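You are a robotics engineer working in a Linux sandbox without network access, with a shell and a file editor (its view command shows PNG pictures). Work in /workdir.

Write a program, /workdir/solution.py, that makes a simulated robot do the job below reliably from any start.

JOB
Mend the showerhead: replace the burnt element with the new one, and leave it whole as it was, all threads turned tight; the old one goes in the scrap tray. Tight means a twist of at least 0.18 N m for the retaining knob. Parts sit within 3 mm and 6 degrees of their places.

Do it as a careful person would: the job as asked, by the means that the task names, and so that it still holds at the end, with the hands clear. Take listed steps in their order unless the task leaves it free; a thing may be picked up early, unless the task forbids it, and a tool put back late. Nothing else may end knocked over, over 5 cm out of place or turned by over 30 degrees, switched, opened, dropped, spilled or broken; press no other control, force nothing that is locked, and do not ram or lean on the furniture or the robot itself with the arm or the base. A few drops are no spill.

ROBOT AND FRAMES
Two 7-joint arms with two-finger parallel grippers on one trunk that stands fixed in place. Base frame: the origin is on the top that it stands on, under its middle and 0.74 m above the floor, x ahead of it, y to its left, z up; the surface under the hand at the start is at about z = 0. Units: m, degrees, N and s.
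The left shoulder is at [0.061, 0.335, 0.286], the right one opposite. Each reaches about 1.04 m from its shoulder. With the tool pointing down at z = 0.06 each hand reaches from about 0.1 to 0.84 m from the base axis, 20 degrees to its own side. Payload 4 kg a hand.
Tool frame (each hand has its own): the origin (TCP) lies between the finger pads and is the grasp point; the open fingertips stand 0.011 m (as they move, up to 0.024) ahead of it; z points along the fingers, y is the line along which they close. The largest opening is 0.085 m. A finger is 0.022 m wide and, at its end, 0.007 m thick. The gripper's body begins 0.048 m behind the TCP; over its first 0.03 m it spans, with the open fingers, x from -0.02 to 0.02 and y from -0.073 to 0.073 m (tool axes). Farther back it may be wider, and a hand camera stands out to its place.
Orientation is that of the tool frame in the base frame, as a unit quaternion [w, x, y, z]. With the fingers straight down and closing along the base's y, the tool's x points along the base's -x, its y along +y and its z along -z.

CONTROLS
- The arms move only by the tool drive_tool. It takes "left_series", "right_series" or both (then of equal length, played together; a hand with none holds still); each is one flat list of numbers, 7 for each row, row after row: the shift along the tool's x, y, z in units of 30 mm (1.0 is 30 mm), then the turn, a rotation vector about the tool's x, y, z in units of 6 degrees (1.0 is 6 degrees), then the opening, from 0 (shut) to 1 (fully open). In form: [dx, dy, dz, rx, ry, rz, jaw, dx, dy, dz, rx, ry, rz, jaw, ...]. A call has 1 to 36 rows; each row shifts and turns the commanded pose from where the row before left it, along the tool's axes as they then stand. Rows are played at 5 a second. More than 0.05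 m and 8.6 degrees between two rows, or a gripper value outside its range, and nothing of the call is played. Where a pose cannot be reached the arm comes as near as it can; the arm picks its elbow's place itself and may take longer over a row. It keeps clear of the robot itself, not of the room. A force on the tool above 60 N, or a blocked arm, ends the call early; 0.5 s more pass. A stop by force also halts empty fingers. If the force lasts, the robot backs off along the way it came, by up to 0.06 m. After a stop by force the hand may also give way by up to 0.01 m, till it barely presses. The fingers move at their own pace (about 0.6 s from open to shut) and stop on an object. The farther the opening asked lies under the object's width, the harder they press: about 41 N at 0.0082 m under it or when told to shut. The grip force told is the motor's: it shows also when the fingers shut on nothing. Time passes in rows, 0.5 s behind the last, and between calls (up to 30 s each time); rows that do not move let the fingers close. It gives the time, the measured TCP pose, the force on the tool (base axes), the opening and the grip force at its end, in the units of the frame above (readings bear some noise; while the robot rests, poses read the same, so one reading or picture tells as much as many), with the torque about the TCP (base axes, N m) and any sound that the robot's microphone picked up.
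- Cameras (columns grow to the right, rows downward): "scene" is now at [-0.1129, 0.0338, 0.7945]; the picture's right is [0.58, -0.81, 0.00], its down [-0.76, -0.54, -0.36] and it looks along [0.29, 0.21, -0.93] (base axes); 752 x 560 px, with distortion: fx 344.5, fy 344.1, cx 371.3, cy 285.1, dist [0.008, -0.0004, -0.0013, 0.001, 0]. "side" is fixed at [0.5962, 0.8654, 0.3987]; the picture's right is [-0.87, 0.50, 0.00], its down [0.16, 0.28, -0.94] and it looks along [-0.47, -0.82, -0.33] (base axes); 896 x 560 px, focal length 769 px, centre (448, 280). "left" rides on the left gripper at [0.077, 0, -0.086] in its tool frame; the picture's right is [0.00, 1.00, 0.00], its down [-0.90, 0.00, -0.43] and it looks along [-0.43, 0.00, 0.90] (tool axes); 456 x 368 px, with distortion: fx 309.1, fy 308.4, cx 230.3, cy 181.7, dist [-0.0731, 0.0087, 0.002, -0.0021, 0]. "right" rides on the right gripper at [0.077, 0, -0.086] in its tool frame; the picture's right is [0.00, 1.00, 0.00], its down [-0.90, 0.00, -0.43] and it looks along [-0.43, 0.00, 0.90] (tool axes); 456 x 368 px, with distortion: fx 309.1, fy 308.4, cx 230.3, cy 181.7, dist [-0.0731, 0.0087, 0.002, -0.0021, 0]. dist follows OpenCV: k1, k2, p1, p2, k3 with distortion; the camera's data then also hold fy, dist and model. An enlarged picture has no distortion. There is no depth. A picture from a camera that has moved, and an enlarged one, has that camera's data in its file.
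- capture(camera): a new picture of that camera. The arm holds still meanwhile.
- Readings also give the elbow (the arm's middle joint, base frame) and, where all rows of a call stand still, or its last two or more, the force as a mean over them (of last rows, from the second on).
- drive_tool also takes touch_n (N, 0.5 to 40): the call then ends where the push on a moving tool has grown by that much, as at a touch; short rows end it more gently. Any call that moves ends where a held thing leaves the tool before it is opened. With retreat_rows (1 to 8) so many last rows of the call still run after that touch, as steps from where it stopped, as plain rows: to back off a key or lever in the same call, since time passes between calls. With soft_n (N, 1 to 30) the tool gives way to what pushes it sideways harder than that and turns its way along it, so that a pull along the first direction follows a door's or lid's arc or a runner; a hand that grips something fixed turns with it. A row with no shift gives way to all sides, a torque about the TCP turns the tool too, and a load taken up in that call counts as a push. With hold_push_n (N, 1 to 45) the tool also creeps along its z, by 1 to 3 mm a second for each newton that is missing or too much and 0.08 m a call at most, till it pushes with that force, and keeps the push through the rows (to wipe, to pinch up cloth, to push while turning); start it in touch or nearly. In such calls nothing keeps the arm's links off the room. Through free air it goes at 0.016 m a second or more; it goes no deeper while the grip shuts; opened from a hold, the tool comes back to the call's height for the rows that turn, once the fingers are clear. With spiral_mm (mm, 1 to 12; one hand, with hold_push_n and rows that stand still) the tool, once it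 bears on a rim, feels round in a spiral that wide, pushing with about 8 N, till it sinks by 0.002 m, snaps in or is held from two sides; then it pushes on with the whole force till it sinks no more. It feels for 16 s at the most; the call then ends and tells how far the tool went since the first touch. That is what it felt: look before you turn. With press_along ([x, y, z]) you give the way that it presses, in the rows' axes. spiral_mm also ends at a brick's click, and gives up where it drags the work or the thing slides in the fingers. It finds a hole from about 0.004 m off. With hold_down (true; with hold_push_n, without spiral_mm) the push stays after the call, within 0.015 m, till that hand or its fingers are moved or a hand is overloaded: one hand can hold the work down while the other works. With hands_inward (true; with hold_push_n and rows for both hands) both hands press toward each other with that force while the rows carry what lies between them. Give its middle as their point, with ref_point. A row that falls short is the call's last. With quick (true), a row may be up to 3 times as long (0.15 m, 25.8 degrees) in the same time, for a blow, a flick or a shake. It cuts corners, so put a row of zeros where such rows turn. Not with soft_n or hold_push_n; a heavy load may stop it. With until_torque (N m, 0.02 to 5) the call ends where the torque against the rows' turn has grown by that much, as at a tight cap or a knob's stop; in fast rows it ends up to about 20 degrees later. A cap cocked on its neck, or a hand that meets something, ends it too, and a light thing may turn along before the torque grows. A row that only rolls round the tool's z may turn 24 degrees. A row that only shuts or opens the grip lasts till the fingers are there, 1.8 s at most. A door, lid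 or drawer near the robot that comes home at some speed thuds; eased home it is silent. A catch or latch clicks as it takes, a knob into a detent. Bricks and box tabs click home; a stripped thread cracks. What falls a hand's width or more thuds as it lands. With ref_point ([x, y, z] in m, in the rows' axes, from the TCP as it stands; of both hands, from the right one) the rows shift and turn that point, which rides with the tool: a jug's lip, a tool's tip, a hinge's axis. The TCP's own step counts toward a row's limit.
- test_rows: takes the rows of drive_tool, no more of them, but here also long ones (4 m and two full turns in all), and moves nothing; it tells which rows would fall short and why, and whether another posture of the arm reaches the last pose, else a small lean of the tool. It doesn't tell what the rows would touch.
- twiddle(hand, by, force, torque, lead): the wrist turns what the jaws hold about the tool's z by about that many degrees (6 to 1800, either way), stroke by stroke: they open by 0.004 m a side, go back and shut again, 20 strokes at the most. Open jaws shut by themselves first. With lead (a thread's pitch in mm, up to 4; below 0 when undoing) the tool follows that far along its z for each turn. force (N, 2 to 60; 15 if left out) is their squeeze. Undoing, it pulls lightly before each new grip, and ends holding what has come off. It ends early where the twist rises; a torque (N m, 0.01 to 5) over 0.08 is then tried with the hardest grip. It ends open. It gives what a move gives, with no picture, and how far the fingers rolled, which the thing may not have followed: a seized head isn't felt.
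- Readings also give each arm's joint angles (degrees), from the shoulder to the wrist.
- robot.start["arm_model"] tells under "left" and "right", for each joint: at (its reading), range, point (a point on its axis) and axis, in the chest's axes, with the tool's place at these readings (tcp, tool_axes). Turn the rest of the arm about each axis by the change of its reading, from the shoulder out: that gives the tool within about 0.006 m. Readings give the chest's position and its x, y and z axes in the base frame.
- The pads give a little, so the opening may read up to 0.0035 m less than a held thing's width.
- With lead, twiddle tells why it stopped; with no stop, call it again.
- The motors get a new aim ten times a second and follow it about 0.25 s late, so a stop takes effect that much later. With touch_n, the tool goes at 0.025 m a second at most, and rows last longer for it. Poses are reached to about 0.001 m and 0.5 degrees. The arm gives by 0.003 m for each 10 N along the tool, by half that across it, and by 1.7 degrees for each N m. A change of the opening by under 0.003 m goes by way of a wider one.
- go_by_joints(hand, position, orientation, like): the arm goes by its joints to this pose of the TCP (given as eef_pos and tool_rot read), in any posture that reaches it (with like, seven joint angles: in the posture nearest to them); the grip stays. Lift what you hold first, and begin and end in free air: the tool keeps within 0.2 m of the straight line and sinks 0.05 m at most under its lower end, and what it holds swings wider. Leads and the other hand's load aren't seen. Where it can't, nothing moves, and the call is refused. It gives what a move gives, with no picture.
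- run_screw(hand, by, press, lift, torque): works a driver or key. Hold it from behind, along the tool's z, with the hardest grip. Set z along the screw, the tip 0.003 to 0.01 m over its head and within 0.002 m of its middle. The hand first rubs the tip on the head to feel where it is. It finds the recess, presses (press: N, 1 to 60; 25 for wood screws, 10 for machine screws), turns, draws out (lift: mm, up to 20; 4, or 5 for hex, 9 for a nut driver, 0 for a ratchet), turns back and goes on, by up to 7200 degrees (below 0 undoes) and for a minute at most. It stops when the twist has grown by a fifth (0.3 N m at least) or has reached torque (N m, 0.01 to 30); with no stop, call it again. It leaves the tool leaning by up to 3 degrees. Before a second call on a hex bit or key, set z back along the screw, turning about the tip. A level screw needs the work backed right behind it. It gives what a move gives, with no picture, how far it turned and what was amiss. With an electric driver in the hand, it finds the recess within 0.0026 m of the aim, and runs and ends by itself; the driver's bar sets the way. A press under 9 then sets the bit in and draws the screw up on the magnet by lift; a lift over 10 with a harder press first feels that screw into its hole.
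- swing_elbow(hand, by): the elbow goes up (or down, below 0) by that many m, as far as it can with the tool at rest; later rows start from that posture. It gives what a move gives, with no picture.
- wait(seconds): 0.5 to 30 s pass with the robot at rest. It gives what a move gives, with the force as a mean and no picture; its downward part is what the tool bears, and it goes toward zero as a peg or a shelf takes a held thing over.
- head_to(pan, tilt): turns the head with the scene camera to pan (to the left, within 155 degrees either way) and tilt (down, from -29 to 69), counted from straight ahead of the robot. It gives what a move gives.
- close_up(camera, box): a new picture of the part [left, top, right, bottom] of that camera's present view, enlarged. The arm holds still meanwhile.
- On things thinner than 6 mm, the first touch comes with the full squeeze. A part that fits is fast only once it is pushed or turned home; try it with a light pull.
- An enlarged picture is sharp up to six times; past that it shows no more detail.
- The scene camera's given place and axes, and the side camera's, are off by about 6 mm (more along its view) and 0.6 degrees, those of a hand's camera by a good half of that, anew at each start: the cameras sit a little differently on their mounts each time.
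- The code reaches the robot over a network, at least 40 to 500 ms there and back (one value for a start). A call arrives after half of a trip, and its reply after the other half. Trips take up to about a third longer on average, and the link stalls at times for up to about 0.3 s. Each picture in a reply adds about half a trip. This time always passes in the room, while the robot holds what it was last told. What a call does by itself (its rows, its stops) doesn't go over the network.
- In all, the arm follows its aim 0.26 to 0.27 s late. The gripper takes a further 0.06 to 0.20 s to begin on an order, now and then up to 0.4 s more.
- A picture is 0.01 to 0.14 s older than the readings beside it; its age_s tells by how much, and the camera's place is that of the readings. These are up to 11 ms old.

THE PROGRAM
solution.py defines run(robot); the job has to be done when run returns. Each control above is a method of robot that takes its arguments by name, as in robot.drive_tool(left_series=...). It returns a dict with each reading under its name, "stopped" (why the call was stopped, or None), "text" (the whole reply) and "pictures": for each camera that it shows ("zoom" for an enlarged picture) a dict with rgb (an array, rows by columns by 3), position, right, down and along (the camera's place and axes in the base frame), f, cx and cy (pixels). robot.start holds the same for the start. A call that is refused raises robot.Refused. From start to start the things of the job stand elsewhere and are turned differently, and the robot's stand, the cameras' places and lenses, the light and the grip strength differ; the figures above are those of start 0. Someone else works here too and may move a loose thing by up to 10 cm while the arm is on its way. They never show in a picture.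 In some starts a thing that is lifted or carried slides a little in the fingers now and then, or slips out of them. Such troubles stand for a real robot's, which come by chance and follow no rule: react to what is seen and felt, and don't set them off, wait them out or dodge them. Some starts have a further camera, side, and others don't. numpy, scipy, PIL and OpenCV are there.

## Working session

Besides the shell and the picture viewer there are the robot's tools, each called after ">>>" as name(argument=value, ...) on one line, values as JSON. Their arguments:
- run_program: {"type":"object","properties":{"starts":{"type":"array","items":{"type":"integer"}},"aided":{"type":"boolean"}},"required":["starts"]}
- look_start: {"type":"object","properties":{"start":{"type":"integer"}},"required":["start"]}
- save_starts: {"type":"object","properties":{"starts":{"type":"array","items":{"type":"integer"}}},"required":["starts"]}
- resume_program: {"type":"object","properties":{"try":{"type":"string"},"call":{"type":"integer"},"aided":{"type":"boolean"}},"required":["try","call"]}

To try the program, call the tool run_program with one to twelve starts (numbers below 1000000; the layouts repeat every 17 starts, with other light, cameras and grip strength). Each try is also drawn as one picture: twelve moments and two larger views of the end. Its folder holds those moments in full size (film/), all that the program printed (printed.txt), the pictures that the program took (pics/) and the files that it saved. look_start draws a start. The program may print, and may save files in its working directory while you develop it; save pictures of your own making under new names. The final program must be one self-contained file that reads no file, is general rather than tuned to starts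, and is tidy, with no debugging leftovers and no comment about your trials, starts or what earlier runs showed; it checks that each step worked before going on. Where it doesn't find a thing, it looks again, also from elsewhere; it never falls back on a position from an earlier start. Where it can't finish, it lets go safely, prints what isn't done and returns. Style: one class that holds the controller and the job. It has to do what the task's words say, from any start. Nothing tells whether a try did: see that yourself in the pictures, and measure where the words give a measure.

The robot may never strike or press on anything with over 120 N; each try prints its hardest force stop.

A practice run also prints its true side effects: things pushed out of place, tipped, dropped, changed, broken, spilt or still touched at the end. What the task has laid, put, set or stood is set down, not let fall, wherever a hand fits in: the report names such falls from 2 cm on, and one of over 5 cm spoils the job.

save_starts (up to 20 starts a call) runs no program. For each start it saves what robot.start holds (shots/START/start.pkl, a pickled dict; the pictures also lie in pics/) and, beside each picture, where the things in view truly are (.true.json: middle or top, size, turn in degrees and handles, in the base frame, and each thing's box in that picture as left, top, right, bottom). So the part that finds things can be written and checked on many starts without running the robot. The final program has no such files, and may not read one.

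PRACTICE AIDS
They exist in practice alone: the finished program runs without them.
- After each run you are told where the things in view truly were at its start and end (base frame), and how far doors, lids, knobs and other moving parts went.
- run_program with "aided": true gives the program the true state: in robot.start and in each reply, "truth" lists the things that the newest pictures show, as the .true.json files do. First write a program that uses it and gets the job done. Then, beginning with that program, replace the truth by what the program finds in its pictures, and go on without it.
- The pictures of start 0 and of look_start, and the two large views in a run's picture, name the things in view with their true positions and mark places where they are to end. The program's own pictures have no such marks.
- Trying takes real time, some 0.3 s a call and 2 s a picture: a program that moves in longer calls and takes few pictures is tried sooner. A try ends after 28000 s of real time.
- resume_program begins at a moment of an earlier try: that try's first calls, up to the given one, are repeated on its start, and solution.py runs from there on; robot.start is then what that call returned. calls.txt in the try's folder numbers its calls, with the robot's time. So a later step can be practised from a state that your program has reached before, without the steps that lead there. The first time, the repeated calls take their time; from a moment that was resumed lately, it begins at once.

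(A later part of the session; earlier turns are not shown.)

```bash
cd /workdir && ls && wc src/*.py && cat mkdev.sh
```

```text
cam.py
dev_truth.py
dev_vis.py
e1.py
e10.py
e11.py
e12.py
e2.py
e3.py
e4.py
e5.py
e6.py
e7.py
e8.py
e9.py
kin.py
lib.py
log.txt
mk.sh
mkdev.sh
mock.py
mount3.npy
pics
runs
sheet.py
shots
solution.py
src
start0
t1.py
t2.py
t3.py
t4.py
t5.py
t6.py
t7.py
t8.py
t9.py
v
  103   680  5159 src/a_head.py
  312  1604 15058 src/b_arm.py
  167  1137 10326 src/c_plan.py
  239  1718 14525 src/d_see.py
  821  5139 45068 total
#!/bin/sh
# dev build: real source + truth painter + script
{ cat src/*.py; sed -n '/^def paint/,$p' dev_truth.py; cat $1; } > solution.py
```

```bash
cd /workdir && cat src/a_head.py src/b_arm.py
```

```text
"""Mend the showerhead: swap its burnt element for the new one and build it up again.

One hand (the worker) takes the parts off the rod, sets them on free places of the
table and puts them back. The other hand (the holder) steadies the showerhead by its
pipe while the knob is turned and while the burnt element is pulled.

A pose is [x, y, z, yaw, tilt]: the TCP, the turn about the vertical (180 puts the
hand's camera on the side away from the robot; it is never wrapped) and the lean about
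the line along which the fingers close. Lengths are in m, angles in degrees.
"""
import itertools
from types import SimpleNamespace

import cv2
import numpy as np
from scipy import ndimage, optimize
from scipy.spatial.distance import cdist

HANDS = ("left", "right")
OTHER = {"left": "right", "right": "left"}
SIDE = {"left": 1.0, "right": -1.0}
UP = np.array([0.0, 0.0, 1.0])
FULL_OPENING = 0.085
MAX_ROWS = 36
TRAVEL_HEIGHT = 0.15          # fingertips and loads pass over the showerhead at this height
HOVER_HEIGHT = 0.20           # the TCP waits and looks over the rod at this height
ELBOW_CHOICES = (0.0, 0.10, -0.10, 0.20)      # how far the elbow may be put to the outer side
TIP_AHEAD = 0.0235            # from the TCP to the fingertips

# Balls (x, y, z, radius) that cover a hand, in its tool frame, and the camera post.
HAND_BALLS = np.array([
    [0, 0.023, 0.008, 0.015], [0, -0.023, 0.008, 0.015],
    [0, 0.034, -0.024, 0.022], [0, -0.034, -0.024, 0.022],
    [0, 0.040, -0.058, 0.026], [0, -0.040, -0.058, 0.026],
    [0, 0, -0.088, 0.042], [0, 0, -0.130, 0.044], [-0.034, 0, -0.102, 0.030],
    [0.050, 0, -0.112, 0.022], [0.085, 0, -0.097, 0.027],
    [0.052, 0.024, -0.160, 0.026], [0.052, -0.024, -0.160, 0.026],
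    [0, 0, -0.180, 0.046], [0, 0, -0.240, 0.046]])
POST_BALLS = np.array(
    [[0, 0, 0.025, 0.055], [0.030, 0, 0.080, 0.042], [-0.030, 0, 0.080, 0.042]]
    + [[-0.26 * (z - 0.09), 0, z, 0.032] for z in np.arange(0.13, 0.80, 0.05)])

# The map of the table: its corner, cell size and cells, and the heights that it tells apart.
MAP_CORNER = np.array([-0.10, -0.60])
MAP_CELL = 0.005
MAP_SHAPE = (170, 260)
MAP_LEVELS = np.array([0.012, 0.025, 0.04, 0.055, 0.07, 0.09, 0.11, 0.135, 0.16, 0.19, 0.225, 0.27])
CLUTTER_HEIGHT = 0.07
LEAFLET_SLOPE = 1.4
LEAFLET_HEIGHT = 0.27

# The showerhead's pipe and thread.
PIPE_HEIGHT = 0.022
PIPE_END = 0.127
PIPE_GRIP = (0.085, 0.030)    # the holder's TCP: distance from the rod, height
PIPE_APPROACH = 0.13
PIPE_WIDTH = 0.024
ROD_TOP = 0.128
PITCH = 0.00125
ROLL_STEP = 12.0
TIGHT_TORQUE = 0.30

# The parts. radius, height: outline; seat: height of the foot on the showerhead;
# grip: TCP above the foot; width: between the pads.
PARTS = {
    "knob": SimpleNamespace(radius=0.016, height=0.018, seat=0.116, grip=0.028, width=0.032),
    "rose": SimpleNamespace(radius=0.055, height=0.050, seat=0.066, grip=0.063, width=0.032),
    "strainer": SimpleNamespace(radius=0.043, height=0.016, seat=0.082, grip=0.029, width=0.022),
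    "chamber": SimpleNamespace(radius=0.024, height=0.052, seat=0.030, grip=0.058, width=0.048),
    "burnt element": SimpleNamespace(radius=0.016, height=0.044, seat=0.030, grip=0.054, width=0.032),
    "new element": SimpleNamespace(radius=0.016, height=0.044, seat=0.030, grip=0.054, width=0.032),
}

# What the things look like. sections: (z, radius, z, radius) of the solid pieces, from the foot up;
# rings: (z, radius) of the edges; face: (z, inner and outer radius) of a top face of the given colour.
SHAPES = {
    "knob": SimpleNamespace(
        sections=[(0.0, 0.0161, 0.015, 0.0161)], rings=[(0.0, 0.0161), (0.015, 0.0161), (0.018, 0.0119)],
        face=(0.018, 0.002, 0.011), colour="blue"),
    "rose": SimpleNamespace(
        sections=[(0.0, 0.055, 0.033, 0.0537), (0.038, 0.016, 0.050, 0.016)],
        rings=[(0.0, 0.055), (0.033, 0.0537), (0.050, 0.016), (0.050, 0.0048)],
        face=(0.038, 0.027, 0.043), colour="pale", dots=(0.038, np.array([0.023, 0.031, 0.039, 0.046]))),
    "strainer": SimpleNamespace(
        sections=[(0.0, 0.043, 0.004, 0.043), (0.004, 0.011, 0.016, 0.011)],
        rings=[(0.004, 0.043), (0.016, 0.011), (0.016, 0.0052)], face=(0.004, 0.016, 0.040), colour="grey"),
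    "chamber": SimpleNamespace(
        sections=[(0.0, 0.024, 0.052, 0.024)], rings=[(0.0, 0.024), (0.052, 0.024), (0.052, 0.0058)],
        face=(0.052, 0.010, 0.020), colour="blue"),
    "burnt element": SimpleNamespace(
        sections=[(0.0, 0.016, 0.044, 0.016)], rings=[(0.0, 0.016), (0.044, 0.016), (0.044, 0.005)],
        face=(0.044, 0.008, 0.013), colour="dark"),
    "new element": SimpleNamespace(
        sections=[(0.0, 0.016, 0.044, 0.016)], rings=[(0.0, 0.016), (0.044, 0.016), (0.044, 0.005)],
        face=(0.044, 0.008, 0.013), colour="pale"),
    "body": SimpleNamespace(
        sections=[(0.0, 0.055, 0.030, 0.055), (0.030, 0.004, 0.1265, 0.004)],
        rings=[(0.066, 0.055), (0.066, 0.050), (0.128, 0.003)], face=(0.066, 0.0515, 0.0535), colour="pale"),
    "pipe": SimpleNamespace(
        sections=[(0.060, 0.012, 0.105, 0.012), (0.105, 0.015, 0.120, 0.015)],
        rings=[(0.105, 0.015), (0.120, 0.015)]),
}


class Mender:
    """The controller of both arms and the job that they do."""

    def __init__(self, robot):
        self.robot = robot
        self.state = dict(robot.start)
        self.arms = {hand: self.read_arm_model(hand) for hand in HANDS}
        self.aim, self.sent = {}, {}
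        for hand in HANDS:
            self.adopt_reading(hand, near_yaw=0.0)
        self.jaw = {hand: 1.0 for hand in HANDS}
        self.held = {hand: None for hand in HANDS}
        self.lenses = {hand: self.read_lens(hand) for hand in HANDS}
        self.mount = {}               # correction of each calibrated hand camera
        self.table_colour = {}
        self.ground = np.zeros(MAP_SHAPE)
        self.loose = {}               # where the parts stand that are off the showerhead
        self.stack = ["burnt element", "chamber", "strainer", "rose", "knob"]
        self.rod = self.pipe = self.tray = self.worker = None
        self.holding_pipe = None

    # ------------------------------------------------------------------ geometry

    @staticmethod
    def turn(vector):
        """The rotation matrix of a rotation vector (radians)."""
        return cv2.Rodrigues(np.asarray(vector, float))[0]

    @staticmethod
    def turn_vector(matrix):
        return cv2.Rodrigues(np.ascontiguousarray(matrix))[0].ravel()

    @staticmethod
    def heading(angle):
        return np.array([np.cos(np.radians(angle)), np.sin(np.radians(angle))])

    @staticmethod
    def bearing(vector):
        return np.degrees(np.arctan2(vector[1], vector[0]))

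    @staticmethod
    def wrap(angle):
        return (angle + 180.0) % 360.0 - 180.0

    def tool_axes(self, pose):
        yaw, tilt = np.radians(pose[3:])
        return self.turn([0, 0, yaw]) @ np.diag([-1.0, 1.0, -1.0]) @ self.turn([0, tilt, 0])

    @staticmethod
    def raised(pose, height):
        return np.array([pose[0], pose[1], height, pose[3], pose[4]])

    @staticmethod
    def line(start, end, step=0.045, turn=8.0):
        """The poses of the rows that lead from start to end."""
        change = np.asarray(end, float) - start
        count = max(np.linalg.norm(change[:3]) / step, np.hypot(*change[3:]) / turn)
        count = int(np.ceil(count - 1e-6))
        return [start + change * (k + 1) / count for k in range(count)]

    # ----------------------------------------------------------------- arm model

    def read_arm_model(self, hand):
        model = self.robot.start["arm_model"][hand]
        chest = np.array(self.robot.start["chest position"])
        axes = np.array(model["axis"])
        points = np.array(model["point"]) + chest
        return SimpleNamespace(
            at=np.radians(model["at"]), range=np.radians(model["range"]), points=points,
            axes=axes / np.linalg.norm(axes, axis=1, keepdims=True), base=points[0, :2],
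            tcp=np.array(model["tcp"]) + chest, tool=np.array(model["tool_axes"]).T)

    def joints(self, hand):
        return np.radians(self.state[hand + "_joint angles"])

    def chain(self, hand, joints):
        """Points and axes of the joints, the TCP and the tool's axes."""
        arm = self.arms[hand]
        rotation, shift = np.eye(3), np.zeros(3)
        points, axes = np.empty((7, 3)), np.empty((7, 3))
        for k in range(7):
            points[k] = rotation @ arm.points[k] + shift
            axes[k] = rotation @ arm.axes[k]
            step = self.turn(axes[k] * (joints[k] - arm.at[k]))
            rotation, shift = step @ rotation, step @ (shift - points[k]) + points[k]
        return points, axes, rotation @ arm.tcp + shift, rotation @ arm.tool

    @staticmethod
    def outward(hand, points):
        """The level direction from the line of shoulder and wrist to the outer side of an arm."""
        side = SIDE[hand] * np.cross(UP, points[5] - points[1])
        return side / np.linalg.norm(side)

    def elbow_offset(self, hand, joints):
        points = self.chain(hand, joints)[0]
        return self.outward(hand, points) @ (points[3] - points[1])

    def solve(self, hand, joints, pose, elbow_out=None):
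        """The joints at a pose, reached with the least motion, as the arm does it; else None.

        With elbow_out, the elbow is put that far to the outer side of the arm.
        """
        wanted = self.tool_axes(pose)
        for _ in range(5 if elbow_out is None else 25):
            points, axes, tcp, tool = self.chain(hand, joints)
            error = np.r_[pose[:3] - tcp, self.turn_vector(wanted @ tool.T)]
            jacobian = np.vstack([np.cross(axes, tcp - points).T, axes.T])
            if elbow_out is not None:
                outward = self.outward(hand, points)
                error = np.r_[error, elbow_out - outward @ (points[3] - points[1])]
                lever = np.cross(axes, points[3] - points) @ outward * (np.arange(7) < 3)
                jacobian = np.vstack([jacobian, lever])
            if np.abs(error).max() < 1e-3:
                low, high = self.arms[hand].range.T
                margin = np.radians([4, 4, 4, 2, 4, 4, 6])
                bent = joints[3] > np.radians(18)
                return joints if bent and np.all((joints > low + margin) & (joints < high - margin)) else None
            damped = jacobian @ jacobian.T + 1e-5 * np.eye(len(error))
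            joints = joints + np.clip(jacobian.T @ np.linalg.solve(damped, error), -0.3, 0.3)
        return None

    def trace(self, hand, joints, poses):
        """The joints at each of the poses, or None if one of them is out of reach."""
        postures = []
        for pose in poses:
            joints = self.solve(hand, joints, pose)
            if joints is None:
                return None
            postures.append(joints)
        return postures

    def rest_pose(self, hand):
        return np.array([0.34, 0.56 * SIDE[hand], 0.30, 180.0 + 40.0 * SIDE[hand], 0.0])

    def facing_out(self, hand, place):
        """The yaw at which the wrist is in the middle of its range."""
        return 180.0 + self.bearing(np.asarray(place[:2]) - self.arms[hand].base)

    def posture(self, hand, pose, elbow_out=0.0):
        """The joints at a pose with the elbow up, or that far to the outer side; else None."""
        yaw = self.facing_out(hand, pose)
        joints = np.radians([SIDE[hand] * (180.0 - yaw), 25.0, 0.0, 95.0, 0.0, 60.0, SIDE[hand] * (yaw - pose[3])])
        for out in np.linspace(0.0, elbow_out, 1 + int(np.ceil(abs(elbow_out) / 0.05))):
            joints = None if joints is None else self.solve(hand, joints, pose, out)
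        return joints

    def balls(self, hand, joints):
        """Balls that cover an arm: its column (4), upper arm (7), forearm (6) and hand."""
        points, _, tcp, tool = self.chain(hand, joints)
        column = [[*points[0, :2], z, 0.05] for z in (0.04, 0.10, 0.16, 0.22)]
        upper = np.c_[np.linspace(points[1], points[3], 7), [0.068, 0.062, 0.055, 0.048, 0.048, 0.055, 0.062]]
        fore = np.c_[np.linspace(points[3], points[5], 7)[1:], [0.05, 0.045, 0.042, 0.042, 0.048, 0.055]]
        tool_balls = np.c_[tcp + HAND_BALLS[:, :3] @ tool.T, HAND_BALLS[:, 3]]
        return np.vstack([column, upper, fore, tool_balls])

    @staticmethod
    def gap(first, second):
        return (cdist(first[:, :3], second[:, :3]) - first[:, 3:] - second[:, 3]).min()

    def robot_gap(self, balls, other):
        """How far an arm keeps from its own column, the camera post and the other arm."""
        return min(self.gap(balls[16:], balls[:8]), self.gap(balls[4:], POST_BALLS), self.gap(balls[4:], other))

    # ------------------------------------------------------------ map of the table

    @staticmethod
    def map_points():
        cells = np.stack(np.indices(MAP_SHAPE), axis=-1)
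        return MAP_CORNER + MAP_CELL * cells

    @staticmethod
    def map_cells(points):
        cells = np.rint((np.asarray(points)[..., :2] - MAP_CORNER) / MAP_CELL).astype(int)
        cells = np.clip(cells, 0, np.array(MAP_SHAPE) - 1)
        return cells[..., 0], cells[..., 1]

    def showerhead_distance(self):
        """For each cell, the distance from the rod and from the middle line of the pipe."""
        offset = self.map_points() - self.rod
        along = np.clip(offset @ self.heading(self.pipe), 0.0, PIPE_END)
        from_pipe = np.linalg.norm(offset - along[..., None] * self.heading(self.pipe), axis=-1)
        return np.linalg.norm(offset, axis=-1), from_pipe

    def heights(self, without=()):
        """How high things stand on the table, apart from those named."""
        heights = self.ground.copy()
        if self.rod is not None and "showerhead" not in without:
            from_rod, from_pipe = self.showerhead_distance()
            for inside, height in ((from_pipe < 0.016, 0.04), (from_rod < 0.057, 0.11), (from_rod < 0.018, 0.135)):
                heights[inside] = np.maximum(heights[inside], height)
        for name, place in self.loose.items():
            if name not in without:
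                inside = np.linalg.norm(self.map_points() - place[:2], axis=-1) < PARTS[name].radius + 0.002
                heights[inside] = np.maximum(heights[inside], PARTS[name].height)
        return heights

    def room(self, without=()):
        """For each level and cell, the distance to the nearest thing that reaches up to that level."""
        heights = self.heights(without)
        below = np.r_[0.0, MAP_LEVELS[:-1]]
        fields = [cv2.distanceTransform((heights <= level).astype(np.uint8), cv2.DIST_L2, 5) for level in below]
        return np.minimum(np.array(fields), 1000.0) * MAP_CELL

    def room_gap(self, room, balls):
        rows, columns = self.map_cells(balls)
        above = np.maximum(balls[:, 2] - MAP_LEVELS[:, None], 0.0)
        return (np.hypot(room[:, rows, columns], above) - balls[:, 3]).min()

    # -------------------------------------------------------------------- motion

    def call(self, control, **arguments):
        reply = getattr(self.robot, control)(**arguments)
        self.state.update(reply)
        return reply

    def measured(self, hand):
        """The TCP and the tool's axes as they read."""
        w, *vector = self.state[hand + "_tool_rot"]
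        length = np.linalg.norm(vector)
        axes = self.turn(np.array(vector) * 2.0 * np.arctan2(length, w) / max(length, 1e-9))
        return np.array(self.state[hand + "_eef_pos"]), axes

    def adopt_reading(self, hand, near_yaw):
        tcp, axes = self.measured(hand)
        yaw = near_yaw + self.wrap(self.bearing(axes[:, 1]) - 90.0 - near_yaw)
        tilt = np.degrees(np.arctan2(axes[2, 0], -axes[2, 2]))
        self.aim[hand] = np.r_[tcp, yaw, tilt]
        self.sent[hand] = (tcp, axes)

    def series(self, hand, poses, jaws):
        """The rows for drive_tool that lead through the poses."""
        tcp, axes = self.sent[hand]
        rows = []
        for pose, jaw in zip(poses, jaws):
            next_axes = self.tool_axes(pose)
            turn = np.degrees(self.turn_vector(axes.T @ next_axes))
            rows += [*(axes.T @ (pose[:3] - tcp) / 0.03), *(turn / 6.0), jaw]
            tcp, axes = pose[:3], next_axes
        return [round(float(value), 6) for value in rows]

    def drive(self, hand, poses, jaws=None, **options):
        """Play the poses. Tell whether a touch or torque that was asked for ended them early."""
        jaws = [self.jaw[hand]] * len(poses) if jaws is None else jaws
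        for first in range(0, len(poses), MAX_ROWS):
            some, some_jaws = poses[first:first + MAX_ROWS], jaws[first:first + MAX_ROWS]
            start = self.aim[hand]
            reply = self.call("drive_tool", **{hand + "_series": self.series(hand, some, some_jaws)}, **options)
            self.jaw[hand] = some_jaws[-1]
            short = "out of reach" in reply["text"]
            if not reply["stopped"] and not short:
                self.aim[hand] = np.array(some[-1])
                self.sent[hand] = (self.aim[hand][:3].copy(), self.tool_axes(some[-1]))
                continue
            asked = not short and "asked" in reply["stopped"]
            if asked and "touch_n" in options and self.adopt_touch(hand, start, some[-1]):
                return True
            joints_turn = [self.wrap(pose[3] - self.bearing(self.measured(hand)[1][:, 1]) + 90.0) for pose in some]
            self.adopt_reading(hand, near_yaw=some[int(np.argmin(np.abs(joints_turn)))][3])
            if not asked:
                raise RuntimeError(f"the {hand} arm was stopped: {reply['stopped'] or 'out of reach'}")
            return True
        return False

    def adopt_touch(self, hand, start, end):
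        """After a touch, the commanded pose lies on the line of the rows, as far as the tool got."""
        length = np.linalg.norm(end[:3] - start[:3])
        if length < 1e-4:
            return False
        share = (self.measured(hand)[0] - start[:3]) @ (end[:3] - start[:3]) / length ** 2
        self.aim[hand] = start + (end - start) * share
        self.sent[hand] = (self.aim[hand][:3].copy(), self.tool_axes(self.aim[hand]))
        return True

    def move(self, hand, pose, step=0.045, still=0, **options):
        return self.drive(hand, self.line(self.aim[hand], pose, step) + [np.array(pose)] * still, **options)

    def move_to_height(self, hand, height, step=0.045, still=0, **options):
        return self.move(hand, self.raised(self.aim[hand], height), step, still, **options)

    def settle(self, hand):
        """Take out what is left between the aim and the place where the tool has come to rest."""
        for _ in range(3):
            miss = self.aim[hand][:3] - self.measured(hand)[0]
            if np.linalg.norm(miss) < 0.0006:
                return
            self.sent[hand] = (self.sent[hand][0] - 0.7 * miss, self.sent[hand][1])
            self.drive(hand, [self.aim[hand]] * 2)

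    def set_jaw(self, hand, opening):
        self.drive(hand, [self.aim[hand]] * 2, [min(opening / FULL_OPENING, 1.0)] * 2)
        return self.state[hand + "_width"]

    def mean_force(self, hand):
        return np.array(self.state.get(hand + "_mean force") or self.state[hand + "_force"])

    def go_by_joints(self, hand, pose, joints):
        yaw, tilt = np.radians(pose[3:]) / 2.0 + [0.0, np.pi / 2.0]
        orientation = [np.cos(yaw) * np.cos(tilt), -np.sin(yaw) * np.sin(tilt),
                       np.cos(yaw) * np.sin(tilt), np.sin(yaw) * np.cos(tilt)]
        try:
            reply = self.call("go_by_joints", hand=hand, position=pose[:3].tolist(),
                              orientation=[float(value) for value in orientation], like=np.degrees(joints).tolist())
        except self.robot.Refused:
            return False
        self.adopt_reading(hand, near_yaw=pose[3])
        if reply["stopped"] or np.linalg.norm(self.aim[hand][:3] - pose[:3]) > 0.01:
            raise RuntimeError(f"the {hand} arm was stopped on its way: {reply['stopped']}")
        self.aim[hand] = np.array(pose)
        self.sent[hand] = (pose[:3].copy(), self.tool_axes(pose))
        return True
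```

```bash
cd /workdir && cat src/c_plan.py src/d_see.py
```

```text
    # ------------------------------------------------------------------ planning

    def other_arm(self, hand):
        return self.balls(OTHER[hand], self.joints(OTHER[hand]))

    def travel_height(self, hand):
        held = self.held[hand]
        return TRAVEL_HEIGHT + (PARTS[held.name].grip + 0.005 if held else TIP_AHEAD)

    def is_clear(self, hand, postures, other, room=None):
        covers = [self.balls(hand, posture) for posture in postures]
        return (all(self.robot_gap(balls, other) > 0.003 for balls in covers)
                and (room is None or all(self.room_gap(room, balls[11:]) > 0.003 for balls in covers)))

    def route(self, hand, goal, onward):
        """The poses of a way up, over the table and down to the goal from which the hand can go onward; else None."""
        start, base, top = self.aim[hand], self.arms[hand].base, self.travel_height(hand)
        room, other = self.room(), self.other_arm(hand)
        above_start, above_goal = self.raised(start, max(start[2], top)), self.raised(goal, max(goal[2], top))
        if np.linalg.norm(goal[:2] - start[:2]) < 0.02 and np.abs(goal[3:] - start[3:]).max() < 1.0:
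            above_start, above_goal = (self.raised(pose, max(start[2], goal[2])) for pose in (start, goal))
            room = None
        middle = (above_start + above_goal) / 2.0
        wide = np.r_[base + 0.38 * self.heading(self.bearing(middle[:2] - base)), middle[2:]]
        for detour in ([], [wide], [middle + [0.08, 0.0, 0.04, 0.0, 0.0]]):
            corners = [above_start, *detour, above_goal]
            rise, sink = self.line(start, above_start), self.line(above_goal, goal)
            level = sum((self.line(a, b) for a, b in zip(corners, corners[1:])), [])
            if level:
                rise, level = rise + rise[-1:], level + (level[-1:] if sink else [])
            poses = rise + level + sink
            postures = self.trace(hand, self.joints(hand), poses + self.line(goal, onward))
            if postures == [] or (
                    postures and abs(self.elbow_offset(hand, postures[-1])) < 0.17 and self.is_clear(hand, postures, other)
                    and self.is_clear(hand, postures[len(rise):len(rise) + len(level)], other, room)):
                return poses
        return None

    def travel_by_joints(self, hand, goal, onward, elbows):
        """Go to the goal from high above, with the elbow at the first of the given offsets that suits."""
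        top = self.travel_height(hand) + 0.06
        above_goal, other = self.raised(goal, max(goal[2], top)), self.other_arm(hand)
        down = self.line(above_goal, goal)
        for elbow_out in elbows:
            joints = self.posture(hand, above_goal, elbow_out)
            postures = None if joints is None else self.trace(hand, joints, [above_goal] + down + self.line(goal, onward))
            if postures and self.is_clear(hand, postures, other):
                self.move_to_height(hand, max(self.aim[hand][2], top))
                if self.go_by_joints(hand, above_goal, joints):
                    self.drive(hand, down)
                    return True
        return False

    def travel(self, hand, goal, onward=None):
        """Go to the goal, in a posture from which the hand can go on to the pose onward."""
        onward = goal if onward is None else onward
        poses = self.route(hand, goal, onward)
        if poses is not None:
            self.drive(hand, poses)
        elif not self.travel_by_joints(hand, goal, onward, ELBOW_CHOICES):
            raise RuntimeError(f"the {hand} hand has no free way to {np.round(goal[:2], 2)}")

    def go_to_rest(self, hand):
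        rest = self.rest_pose(hand)
        if np.linalg.norm(self.aim[hand] - rest) > 0.01 and not self.travel_by_joints(hand, rest, rest, [0.0]):
            self.travel(hand, rest)

    def best_pose(self, hand, choices, room):
        """Of pairs of a cost and a pose, the cheapest that the hand can get down to, with room to spare; else None."""
        other = self.balls(OTHER[hand], self.posture(OTHER[hand], self.rest_pose(OTHER[hand])))
        fixed = np.vstack([other, POST_BALLS, self.balls(hand, self.joints(hand))[:5]])
        ranked = []
        for cost, pose in choices:
            axes = self.tool_axes(pose)
            balls = np.c_[pose[:3] + HAND_BALLS[:, :3] @ axes.T, HAND_BALLS[:, 3]]
            reach = np.linalg.norm(pose[:3] - 0.3095 * axes[:, 2] - self.arms[hand].points[1])
            gap = min(self.room_gap(room, balls), self.gap(balls, fixed) - 0.006)
            if 0.255 < reach < 0.72 and gap > 0.0 and (balls[2:, 2] - balls[2:, 3]).min() > 0.004:
                ranked.append((cost + 60.0 * max(0.025 - gap, 0.0), len(ranked), pose))
        for cost, _, pose in sorted(ranked)[:15]:
            high = self.raised(pose, max(pose[2], TRAVEL_HEIGHT + 0.07))
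            for elbow_out in ELBOW_CHOICES:
                joints = self.posture(hand, high, elbow_out)
                postures = None if joints is None else self.trace(hand, joints, [high] + self.line(high, pose))
                if postures and self.is_clear(hand, postures, other):
                    return cost, pose
        return None

    def pose_choices(self, hand, place, height, like=None, tilts=(0.0,)):
        """Poses over a place with their costs: best is a relaxed wrist, or a yaw like the given one."""
        middle = self.facing_out(hand, place)
        like = middle + 20.0 * SIDE[hand] if like is None else like
        return [(abs(yaw - like) / 90.0 + tilt / 15.0, np.array([*place[:2], height, yaw, tilt]))
                for yaw in like + 15.0 * np.arange(-24, 25) if abs(yaw - middle) < 168.0 for tilt in tilts]

    def over_rod(self, hand, like=None):
        """The pose in which a hand hovers over the rod and can go on down to the element; else None."""
        lowest = PARTS["burnt element"].seat + PARTS["burnt element"].grip
        found = self.best_pose(hand, self.pose_choices(hand, self.rod, lowest, like), self.room(["showerhead"]))
        return None if found is None else self.raised(found[1], HOVER_HEIGHT)

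    def pipe_pose(self, lean, back=0.0):
        pose = np.array([*(self.rod + PIPE_GRIP[0] * self.heading(self.pipe)), PIPE_GRIP[1], self.pipe + 180.0, -lean])
        pose[:3] -= back * self.tool_axes(pose)[:, 2]
        return pose

    def roll_sweep(self, hand, joints, pose, room):
        """For each yaw that the worker can take over the rod: its balls as it hovers, at the knob and at the element."""
        heights = [HOVER_HEIGHT] + [PARTS[name].seat + PARTS[name].grip for name in ("knob", "burnt element")]
        middle = self.facing_out(hand, pose)
        sweep = {}
        for way in (1, -1):
            turned = joints
            for steps in itertools.count(0 if way > 0 else 1):
                yaw = pose[3] + way * steps * ROLL_STEP
                postures = self.trace(hand, turned, [np.array([*self.rod, z, yaw, 0.0]) for z in heights])
                if postures is None or abs(yaw - middle) > 190.0:
                    break
                turned = postures[0]
                covers = [self.balls(hand, posture) for posture in postures]
                sweep[way * steps] = (yaw, covers, [self.room_gap(room, balls[17:]) for balls in covers])
        return [sweep[key] for key in sorted(sweep)]

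    def plan_hold(self, worker, joints, pose):
        """How the other hand best holds the pipe while the worker, hovering in this posture, works at the rod."""
        holder = OTHER[worker]
        room = self.room(["showerhead"])
        sweep = self.roll_sweep(worker, joints, pose, room)
        if not sweep:
            return None
        yaws = np.array([yaw for yaw, _, _ in sweep])
        resting = self.posture(holder, self.rest_pose(holder))
        plans = []
        for elbow_out, lean in itertools.product((0.0, 0.10, 0.17, 0.22, 0.26), (36.0, 30.0, 25.0)):
            near = self.pipe_pose(lean, PIPE_APPROACH)
            high = self.raised(near, TRAVEL_HEIGHT + TIP_AHEAD + 0.06)
            entry = self.posture(holder, high, elbow_out)
            inward = None if entry is None else self.trace(
                holder, entry, self.line(high, near) + self.line(near, self.pipe_pose(lean)))
            if inward is None:
                continue
            way_in = [self.balls(holder, posture) for posture in [*np.linspace(resting, entry, 8), *inward]]
            if min(self.robot_gap(balls, POST_BALLS) for balls in way_in) < 0.003:
                continue
            table_gap = min(self.room_gap(room, balls[11:]) for balls in way_in)
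            holding, way_in = way_in[-1], np.vstack(way_in)
            gaps = np.array([[min(self.robot_gap(balls, other), free + 0.01)
                              for balls, other, free in zip(covers, (way_in, holding, holding), frees)]
                             for _, covers, frees in sweep])
            runs, count = ndimage.label(gaps[:, 1] > 0.008)
            for run in range(1, count + 1):
                inside = np.flatnonzero(runs == run)
                waiting = np.minimum(gaps[inside].min(axis=1), 0.03) - 2e-5 * np.abs(yaws[inside] - pose[3])
                wait = inside[np.argmax(waiting)]
                while len(inside) > 21 or (len(inside) > 13 and gaps[inside[[0, -1]], 1].min() < 0.016):
                    ends = inside[[0, -1]]
                    worth = np.minimum(gaps[ends, 1], 0.04) - 1e-5 * np.abs(yaws[ends] - yaws[wait]) + (ends == wait)
                    inside = inside[1:] if worth[0] < worth[1] else inside[:-1]
                stroke = yaws[inside[-1]] - yaws[inside[0]]
                if stroke >= 60.0 and waiting.max() > 0.004 and table_gap > -0.012:
                    score = (min(stroke, 200.0) / 100.0 + 40.0 * waiting.max() + 60.0 * min(table_gap, 0.012)
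                             + 20.0 * min(gaps[inside, 1].min(), 0.025) - 1.5 * elbow_out)
                    plans.append(SimpleNamespace(score=score, holder=holder, elbow_out=elbow_out, lean=lean,
                                                 wait_yaw=yaws[wait], stroke=(yaws[inside[0]], yaws[inside[-1]]),
                                                 gaps=(waiting.max(), gaps[inside, 1].min(), table_gap)))
        return max(plans, key=lambda plan: plan.score, default=None)

    # ------------------------------------------------------------------ pictures

    def read_lens(self, hand):
        """Where a hand's camera sits in the tool frame, and the size of its pictures."""
        picture = self.robot.start["pictures"][hand]
        tcp, tool = self.measured(hand)
        return SimpleNamespace(
            origin=tool.T @ (np.array(picture["position"]) - tcp), focal=picture["f"],
            axes=tool.T @ np.c_[picture["right"], picture["down"], picture["along"]],
            centre=np.array([picture["cx"], picture["cy"]]), size=np.array(picture["rgb"].shape[1::-1], float))

    def make_view(self, hand, picture):
        """A picture without distortion, with the place that its camera has after calibration."""
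        focal = np.array([picture["f"], picture.get("fy", picture["f"])], float)
        centre = np.array([picture["cx"], picture["cy"]], float)
        rgb = np.ascontiguousarray(picture["rgb"]).astype(np.float32)
        if picture.get("dist") is not None:
            matrix = np.array([[focal[0], 0, centre[0]], [0, focal[1], centre[1]], [0, 0, 1]])
            maps = cv2.initUndistortRectifyMap(matrix, np.array(picture["dist"], float), None, matrix,
                                               rgb.shape[1::-1], cv2.CV_32FC1)
            rgb = cv2.remap(rgb, *maps, cv2.INTER_LINEAR, borderMode=cv2.BORDER_REPLICATE)
        log = np.log(cv2.GaussianBlur(rgb, (0, 0), 0.7) + 12.0)
        across, along = cv2.Sobel(log, -1, 1, 0) / 8.0, cv2.Sobel(log, -1, 0, 1) / 8.0
        tensor = np.dstack([(across ** 2 - along ** 2).sum(2), (2 * across * along).sum(2),
                            (across ** 2 + along ** 2).sum(2)])
        tensor = cv2.GaussianBlur(tensor, (0, 0), 1.0)
        view = SimpleNamespace(
            hand=hand, rgb=rgb, log=log, focal=focal, centre=centre, edges=tensor[..., :2] / (tensor[..., 2:] + 6e-4),
            given=(np.array(picture["position"], float), np.c_[picture["right"], picture["down"], picture["along"]]),
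            tool=self.measured(hand), width=self.state[hand + "_width"])
        self.remount(view, self.mount.get(hand, np.zeros(6)))
        return view

    def remount(self, view, mount):
        origin, axes = view.given
        view.origin, view.axes = origin + axes @ mount[:3], axes @ self.turn(mount[3:])

    def capture(self, hand):
        return self.make_view(hand, self.call("capture", camera=hand)["pictures"][hand])

    def close_up(self, hand, point, radius):
        """An enlarged picture of what lies within radius of a point, as far as the camera sees it."""
        lens = self.lenses[hand]
        tcp, tool = self.measured(hand)
        local = lens.axes.T @ (tool.T @ (point - tcp) - lens.origin)
        half = lens.size * np.clip(lens.focal * radius / local[2] / lens.size[1], 0.12, 0.5)
        middle = np.clip(lens.centre + lens.focal * local[:2] / local[2], half, lens.size - half)
        box = [int(round(value)) for value in (*(middle - half), *(middle + half))]
        return self.make_view(hand, self.call("close_up", camera=hand, box=box)["pictures"]["zoom"])

    @staticmethod
    def project(view, points):
        local = (points - view.origin) @ view.axes
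        return view.centre + view.focal * local[..., :2] / np.maximum(local[..., 2:], 1e-3)

    @staticmethod
    def on_plane(view, pixels, point, normal=UP):
        rays = np.c_[(pixels - view.centre) / view.focal, np.ones(len(pixels))] @ view.axes.T
        return view.origin + rays * (((point - view.origin) @ normal) / (rays @ normal))[:, None]

    @staticmethod
    def sample(image, pixels):
        """The image at the pixels (any leading axes), zero outside it."""
        flat = pixels.reshape(-1, 2).astype(np.float32)
        grid = np.resize(flat, (-(-len(flat) // 1024), 1024, 2))
        values = cv2.remap(image, grid, None, cv2.INTER_LINEAR, borderValue=0)
        return values.reshape(-1, *image.shape[2:])[:len(flat)].reshape(*pixels.shape[:-1], *image.shape[2:])

    @staticmethod
    def in_picture(view, pixels):
        return np.all((pixels > 2.0) & (pixels < np.array(view.rgb.shape[1::-1]) - 3.0), axis=-1)

    # -------------------------------------------------------- outlines of things

    @staticmethod
    def across(axis):
        first = np.cross(axis, [0.0, 1.0, 0.0] if abs(axis[1]) < 0.9 else [1.0, 0.0, 0.0])
        first /= np.linalg.norm(first)
        return first, np.cross(axis, first)

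    @staticmethod
    def solids(name, foot, axis=UP):
        """The cylinders (foot, axis, length, radius) of a thing, which hide what lies behind them."""
        return [(foot + low * axis, axis, high - low, min(r_low, r_high))
                for low, r_low, high, r_high in SHAPES[name].sections]

    @staticmethod
    def fingers(view):
        tcp, tool = view.tool
        return [(tcp + tool @ [x, side * (view.width / 2 + y), z], tool[:, 2], TIP_AHEAD - z - short, radius)
                for side in (1, -1)
                for x, y, z, short, radius in ((0.0065, 0.004, -0.02, 0.0, 0.006), (-0.0065, 0.004, -0.02, 0.0, 0.006),
                                               (0.0, 0.005, -0.02, 0.0, 0.006), (0.0, 0.016, -0.07, 0.02, 0.016))]

    def visible(self, view, points, solids):
        shown = self.in_picture(view, self.project(view, points))
        rays = view.origin - points
        for foot, axis, length, radius in solids:
            height, rise = (points - foot) @ axis, rays @ axis + 1e-9
            offset, drift = points - foot - np.outer(height, axis), rays - np.outer(rise, axis)
            a, b = (drift ** 2).sum(1) + 1e-12, (offset * drift).sum(1)
            root = np.sqrt(np.maximum(b ** 2 - a * ((offset ** 2).sum(1) - (radius - 0.0004) ** 2), 0.0))
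            ends = np.sort([(0.0004 - height) / rise, (length - 0.0004 - height) / rise], axis=0)
            enter = np.maximum(np.maximum((-b - root) / a, ends[0]), 0.0)
            shown &= enter >= np.minimum((-b + root) / a, ends[1])
        return shown

    def outline(self, view, name, foot, axis, hiders=(), sides=True):
        """Points on the edges of a thing that the camera sees, and the ways that the edges run there."""
        first, second = self.across(axis)
        points, ways = [], []
        for height, radius in SHAPES[name].rings:
            angles = np.linspace(0.0, 2.0 * np.pi, int(14 + 900 * radius), endpoint=False)[:, None]
            points.append(foot + height * axis + radius * (np.cos(angles) * first + np.sin(angles) * second))
            ways.append(np.cos(angles) * second - np.sin(angles) * first)
        eye = view.origin - foot
        distance = np.hypot(eye @ first, eye @ second)
        for low, r_low, high, r_high in SHAPES[name].sections if sides else []:
            if high - low > 0.014 and distance > 1.3 * r_low:
                shares = np.linspace(0.15, 0.85, int((high - low) / 0.005))[:, None]
                for side in (1, -1):
                    angle = np.arctan2(eye @ second, eye @ first) + side * np.arccos(r_low / distance)
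                    out = np.cos(angle) * first + np.sin(angle) * second
                    way = (high - low) * axis + (r_high - r_low) * out
                    points.append(foot + low * axis + r_low * out + shares * way)
                    ways.append(np.tile(way / np.linalg.norm(way), (len(shares), 1)))
        points, ways = np.vstack(points), np.vstack(ways)
        shown = self.visible(view, points, [*self.solids(name, foot, axis), *self.fingers(view), *hiders])
        return points[shown], ways[shown]

    def edge_normals(self, view, points, ways):
        pixels = self.project(view, points)
        tangent = self.project(view, points + 1e-4 * ways) - pixels
        tangent /= np.linalg.norm(tangent, axis=-1, keepdims=True) + 1e-12
        return pixels, tangent[..., ::-1] * [1.0, -1.0]

    def edge_support(self, view, points, ways):
        """For each point, how well an edge of the picture runs along its way: 1 at best, 0 by chance."""
        pixels, normals = self.edge_normals(view, points, ways)
        doubled = np.stack([normals[..., 0] ** 2 - normals[..., 1] ** 2, 2.0 * normals.prod(-1)], axis=-1)
        return (self.sample(view.edges, pixels) * doubled).sum(-1)

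    def edge_matches(self, view, points, ways, reach):
        """For outline points, the pixels of the nearest clear edge within reach (m), across the outline."""
        pixels, normals = self.edge_normals(view, points, ways)
        reach = max(reach * view.focal[0] / np.linalg.norm(points.mean(0) - view.origin), 1.6)
        steps = np.arange(-np.ceil(reach) - 1.0, np.ceil(reach) + 1.1, 0.5)
        profile = self.sample(view.rgb, pixels[:, None] + steps[:, None] * normals[:, None])
        slope = ndimage.gaussian_filter1d(profile, 1.5, axis=1, order=1, mode="nearest")
        slope = np.linalg.norm(slope, axis=2) / (profile.mean((1, 2))[:, None] + 12.0)
        peak = (slope[:, 1:-1] >= slope[:, :-2]) & (slope[:, 1:-1] > slope[:, 2:])
        liking = peak * np.sqrt(slope[:, 1:-1]) * np.exp(-0.5 * (steps[1:-1] / reach) ** 2)
        best, rows = liking.argmax(1) + 1, np.arange(len(points))
        before, here, after = (slope[rows, best + k] for k in (-1, 0, 1))
        offset = steps[best] + 0.25 * (after - before) / np.maximum(2.0 * here - before - after, 1e-6)
        found = (liking.max(1) > 0.0) & (here > 0.008)
        weights = np.minimum(here / 0.04, 1.0)
        return points[found], normals[found], (pixels + offset[:, None] * normals)[found], weights[found]

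    def dot_matches(self, view, name, foot, axis, hiders, reach):
        """The same for the spray holes of the rose, each against the ring that it belongs to."""
        height, radii = SHAPES[name].dots
        middle = foot + height * axis
        size = 0.0012 * view.focal[0] / np.linalg.norm(middle - view.origin)
        grey = view.rgb.mean(2)
        near, far = (cv2.GaussianBlur(grey, (0, 0), k * size) for k in (0.7, 2.0))
        dark = (far - near) / (far + 12.0)
        peaks = (dark == ndimage.maximum_filter(dark, int(4 * size) | 1)) & (dark > 0.05)
        v, u = np.array(np.nonzero(peaks[1:-1, 1:-1])) + 1
        pixels = np.c_[u, v].astype(float)
        for k, (before, after) in enumerate(((dark[v, u - 1], dark[v, u + 1]), (dark[v - 1, u], dark[v + 1, u]))):
            pixels[:, k] += 0.5 * (after - before) / np.maximum(2.0 * dark[v, u] - before - after, 1e-6)
        out = self.on_plane(view, pixels, middle, axis) - middle
        distance = np.linalg.norm(out, axis=1, keepdims=True)
        ring = radii[np.abs(distance - radii).argmin(1)][:, None]
        points = middle + out * ring / distance
        keep = (np.abs(distance - ring)[:, 0] < reach + 0.0004) & self.visible(
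            view, points, [*self.solids(name, foot, axis), *self.fingers(view), *hiders])
        normals = self.edge_normals(view, points, np.cross(axis, out / distance))[1]
        return points[keep], normals[keep], pixels[keep], np.full(keep.sum(), 3.0)

    def matches(self, view, name, foot, axis, hiders, reach):
        points, ways = self.outline(view, name, foot, axis, hiders)
        if len(points) < 12:
            return None
        found = [self.edge_matches(view, points, ways, reach)]
        if hasattr(SHAPES[name], "dots"):
            found.append(self.dot_matches(view, name, foot, axis, hiders, reach))
        return [np.concatenate(column) for column in zip(*found)]

    def fit(self, view, name, foot, axis, freedom, hiders=()):
        """Move a thing's outline onto the picture's edges.

        The rows of freedom are the shifts and turns about the foot (six numbers) that are to be expected.
        Gives the foot, the axis, the share of the outline that was met and the number of its points in view.
        """
        freedom = np.array(freedom, float)
        total = np.zeros(len(freedom))
        for reach in (0.002, 0.0015, 0.001, 0.0006, 0.0005):
            found = self.matches(view, name, foot, axis, hiders, reach)
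            if found is None or len(found[0]) < 10:
                return SimpleNamespace(foot=foot, axis=axis, score=0.0, points=0)
            points, normals, targets, weights = found
            pixels = self.project(view, points)
            error = ((targets - pixels) * normals).sum(1)
            jacobian = np.array([((self.project(view, points + 0.01 * (row[:3] + np.cross(row[3:], points - foot)))
                                   - pixels) * normals).sum(1) / 0.01 for row in freedom]).T
            spread = max(0.35 * reach * view.focal[0] / np.linalg.norm(foot - view.origin), 0.5)
            step = np.zeros(len(freedom))
            for _ in range(5):
                trust = weights / (1.0 + ((error - jacobian @ step) / spread) ** 2) ** 2
                step = np.linalg.solve(jacobian.T @ (jacobian * trust[:, None]) + np.eye(len(step)),
                                       jacobian.T @ (trust * error) - total)
            total += step
            foot, axis = foot + step @ freedom[:, :3], self.turn(step @ freedom[:, 3:]) @ axis
        points, ways = self.outline(view, name, foot, axis, hiders)
        score = self.edge_support(view, points, ways).mean() if len(points) else 0.0
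        return SimpleNamespace(foot=foot, axis=axis, score=score, points=len(points))

    def search(self, view, name, foot, axis, shifts, hiders=()):
        """The shift of a thing at which its outline agrees best with the picture, and that agreement."""
        points, ways = self.outline(view, name, foot, axis, hiders)
        if len(points) < 12:
            return shifts[0], 0.0
        scores = self.edge_support(view, points + shifts[:, None], ways).mean(1)
        return shifts[scores.argmax()], scores.max()

    @staticmethod
    def grid(reach, step, first=(1.0, 0.0, 0.0), second=(0.0, 1.0, 0.0)):
        marks = np.arange(-reach, reach + step / 2, step)
        return np.array([a * np.array(first) + b * np.array(second) for a in marks for b in marks])

    def fit_standing(self, view, name, foot, reach, hiders=(), slack=0.0003):
        """Find an upright thing within reach of a place; slack is the doubt about its height."""
        step = max(1.6 * np.linalg.norm(foot - view.origin) / view.focal[0], reach / 30.0)
        shift, _ = self.search(view, name, foot, UP, self.grid(reach, step), hiders)
        freedom = [[0.01, 0, 0, 0, 0, 0], [0, 0.01, 0, 0, 0, 0], [0, 0, slack, 0, 0, 0]]
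        return self.fit(view, name, foot + shift, UP, freedom, hiders)
```

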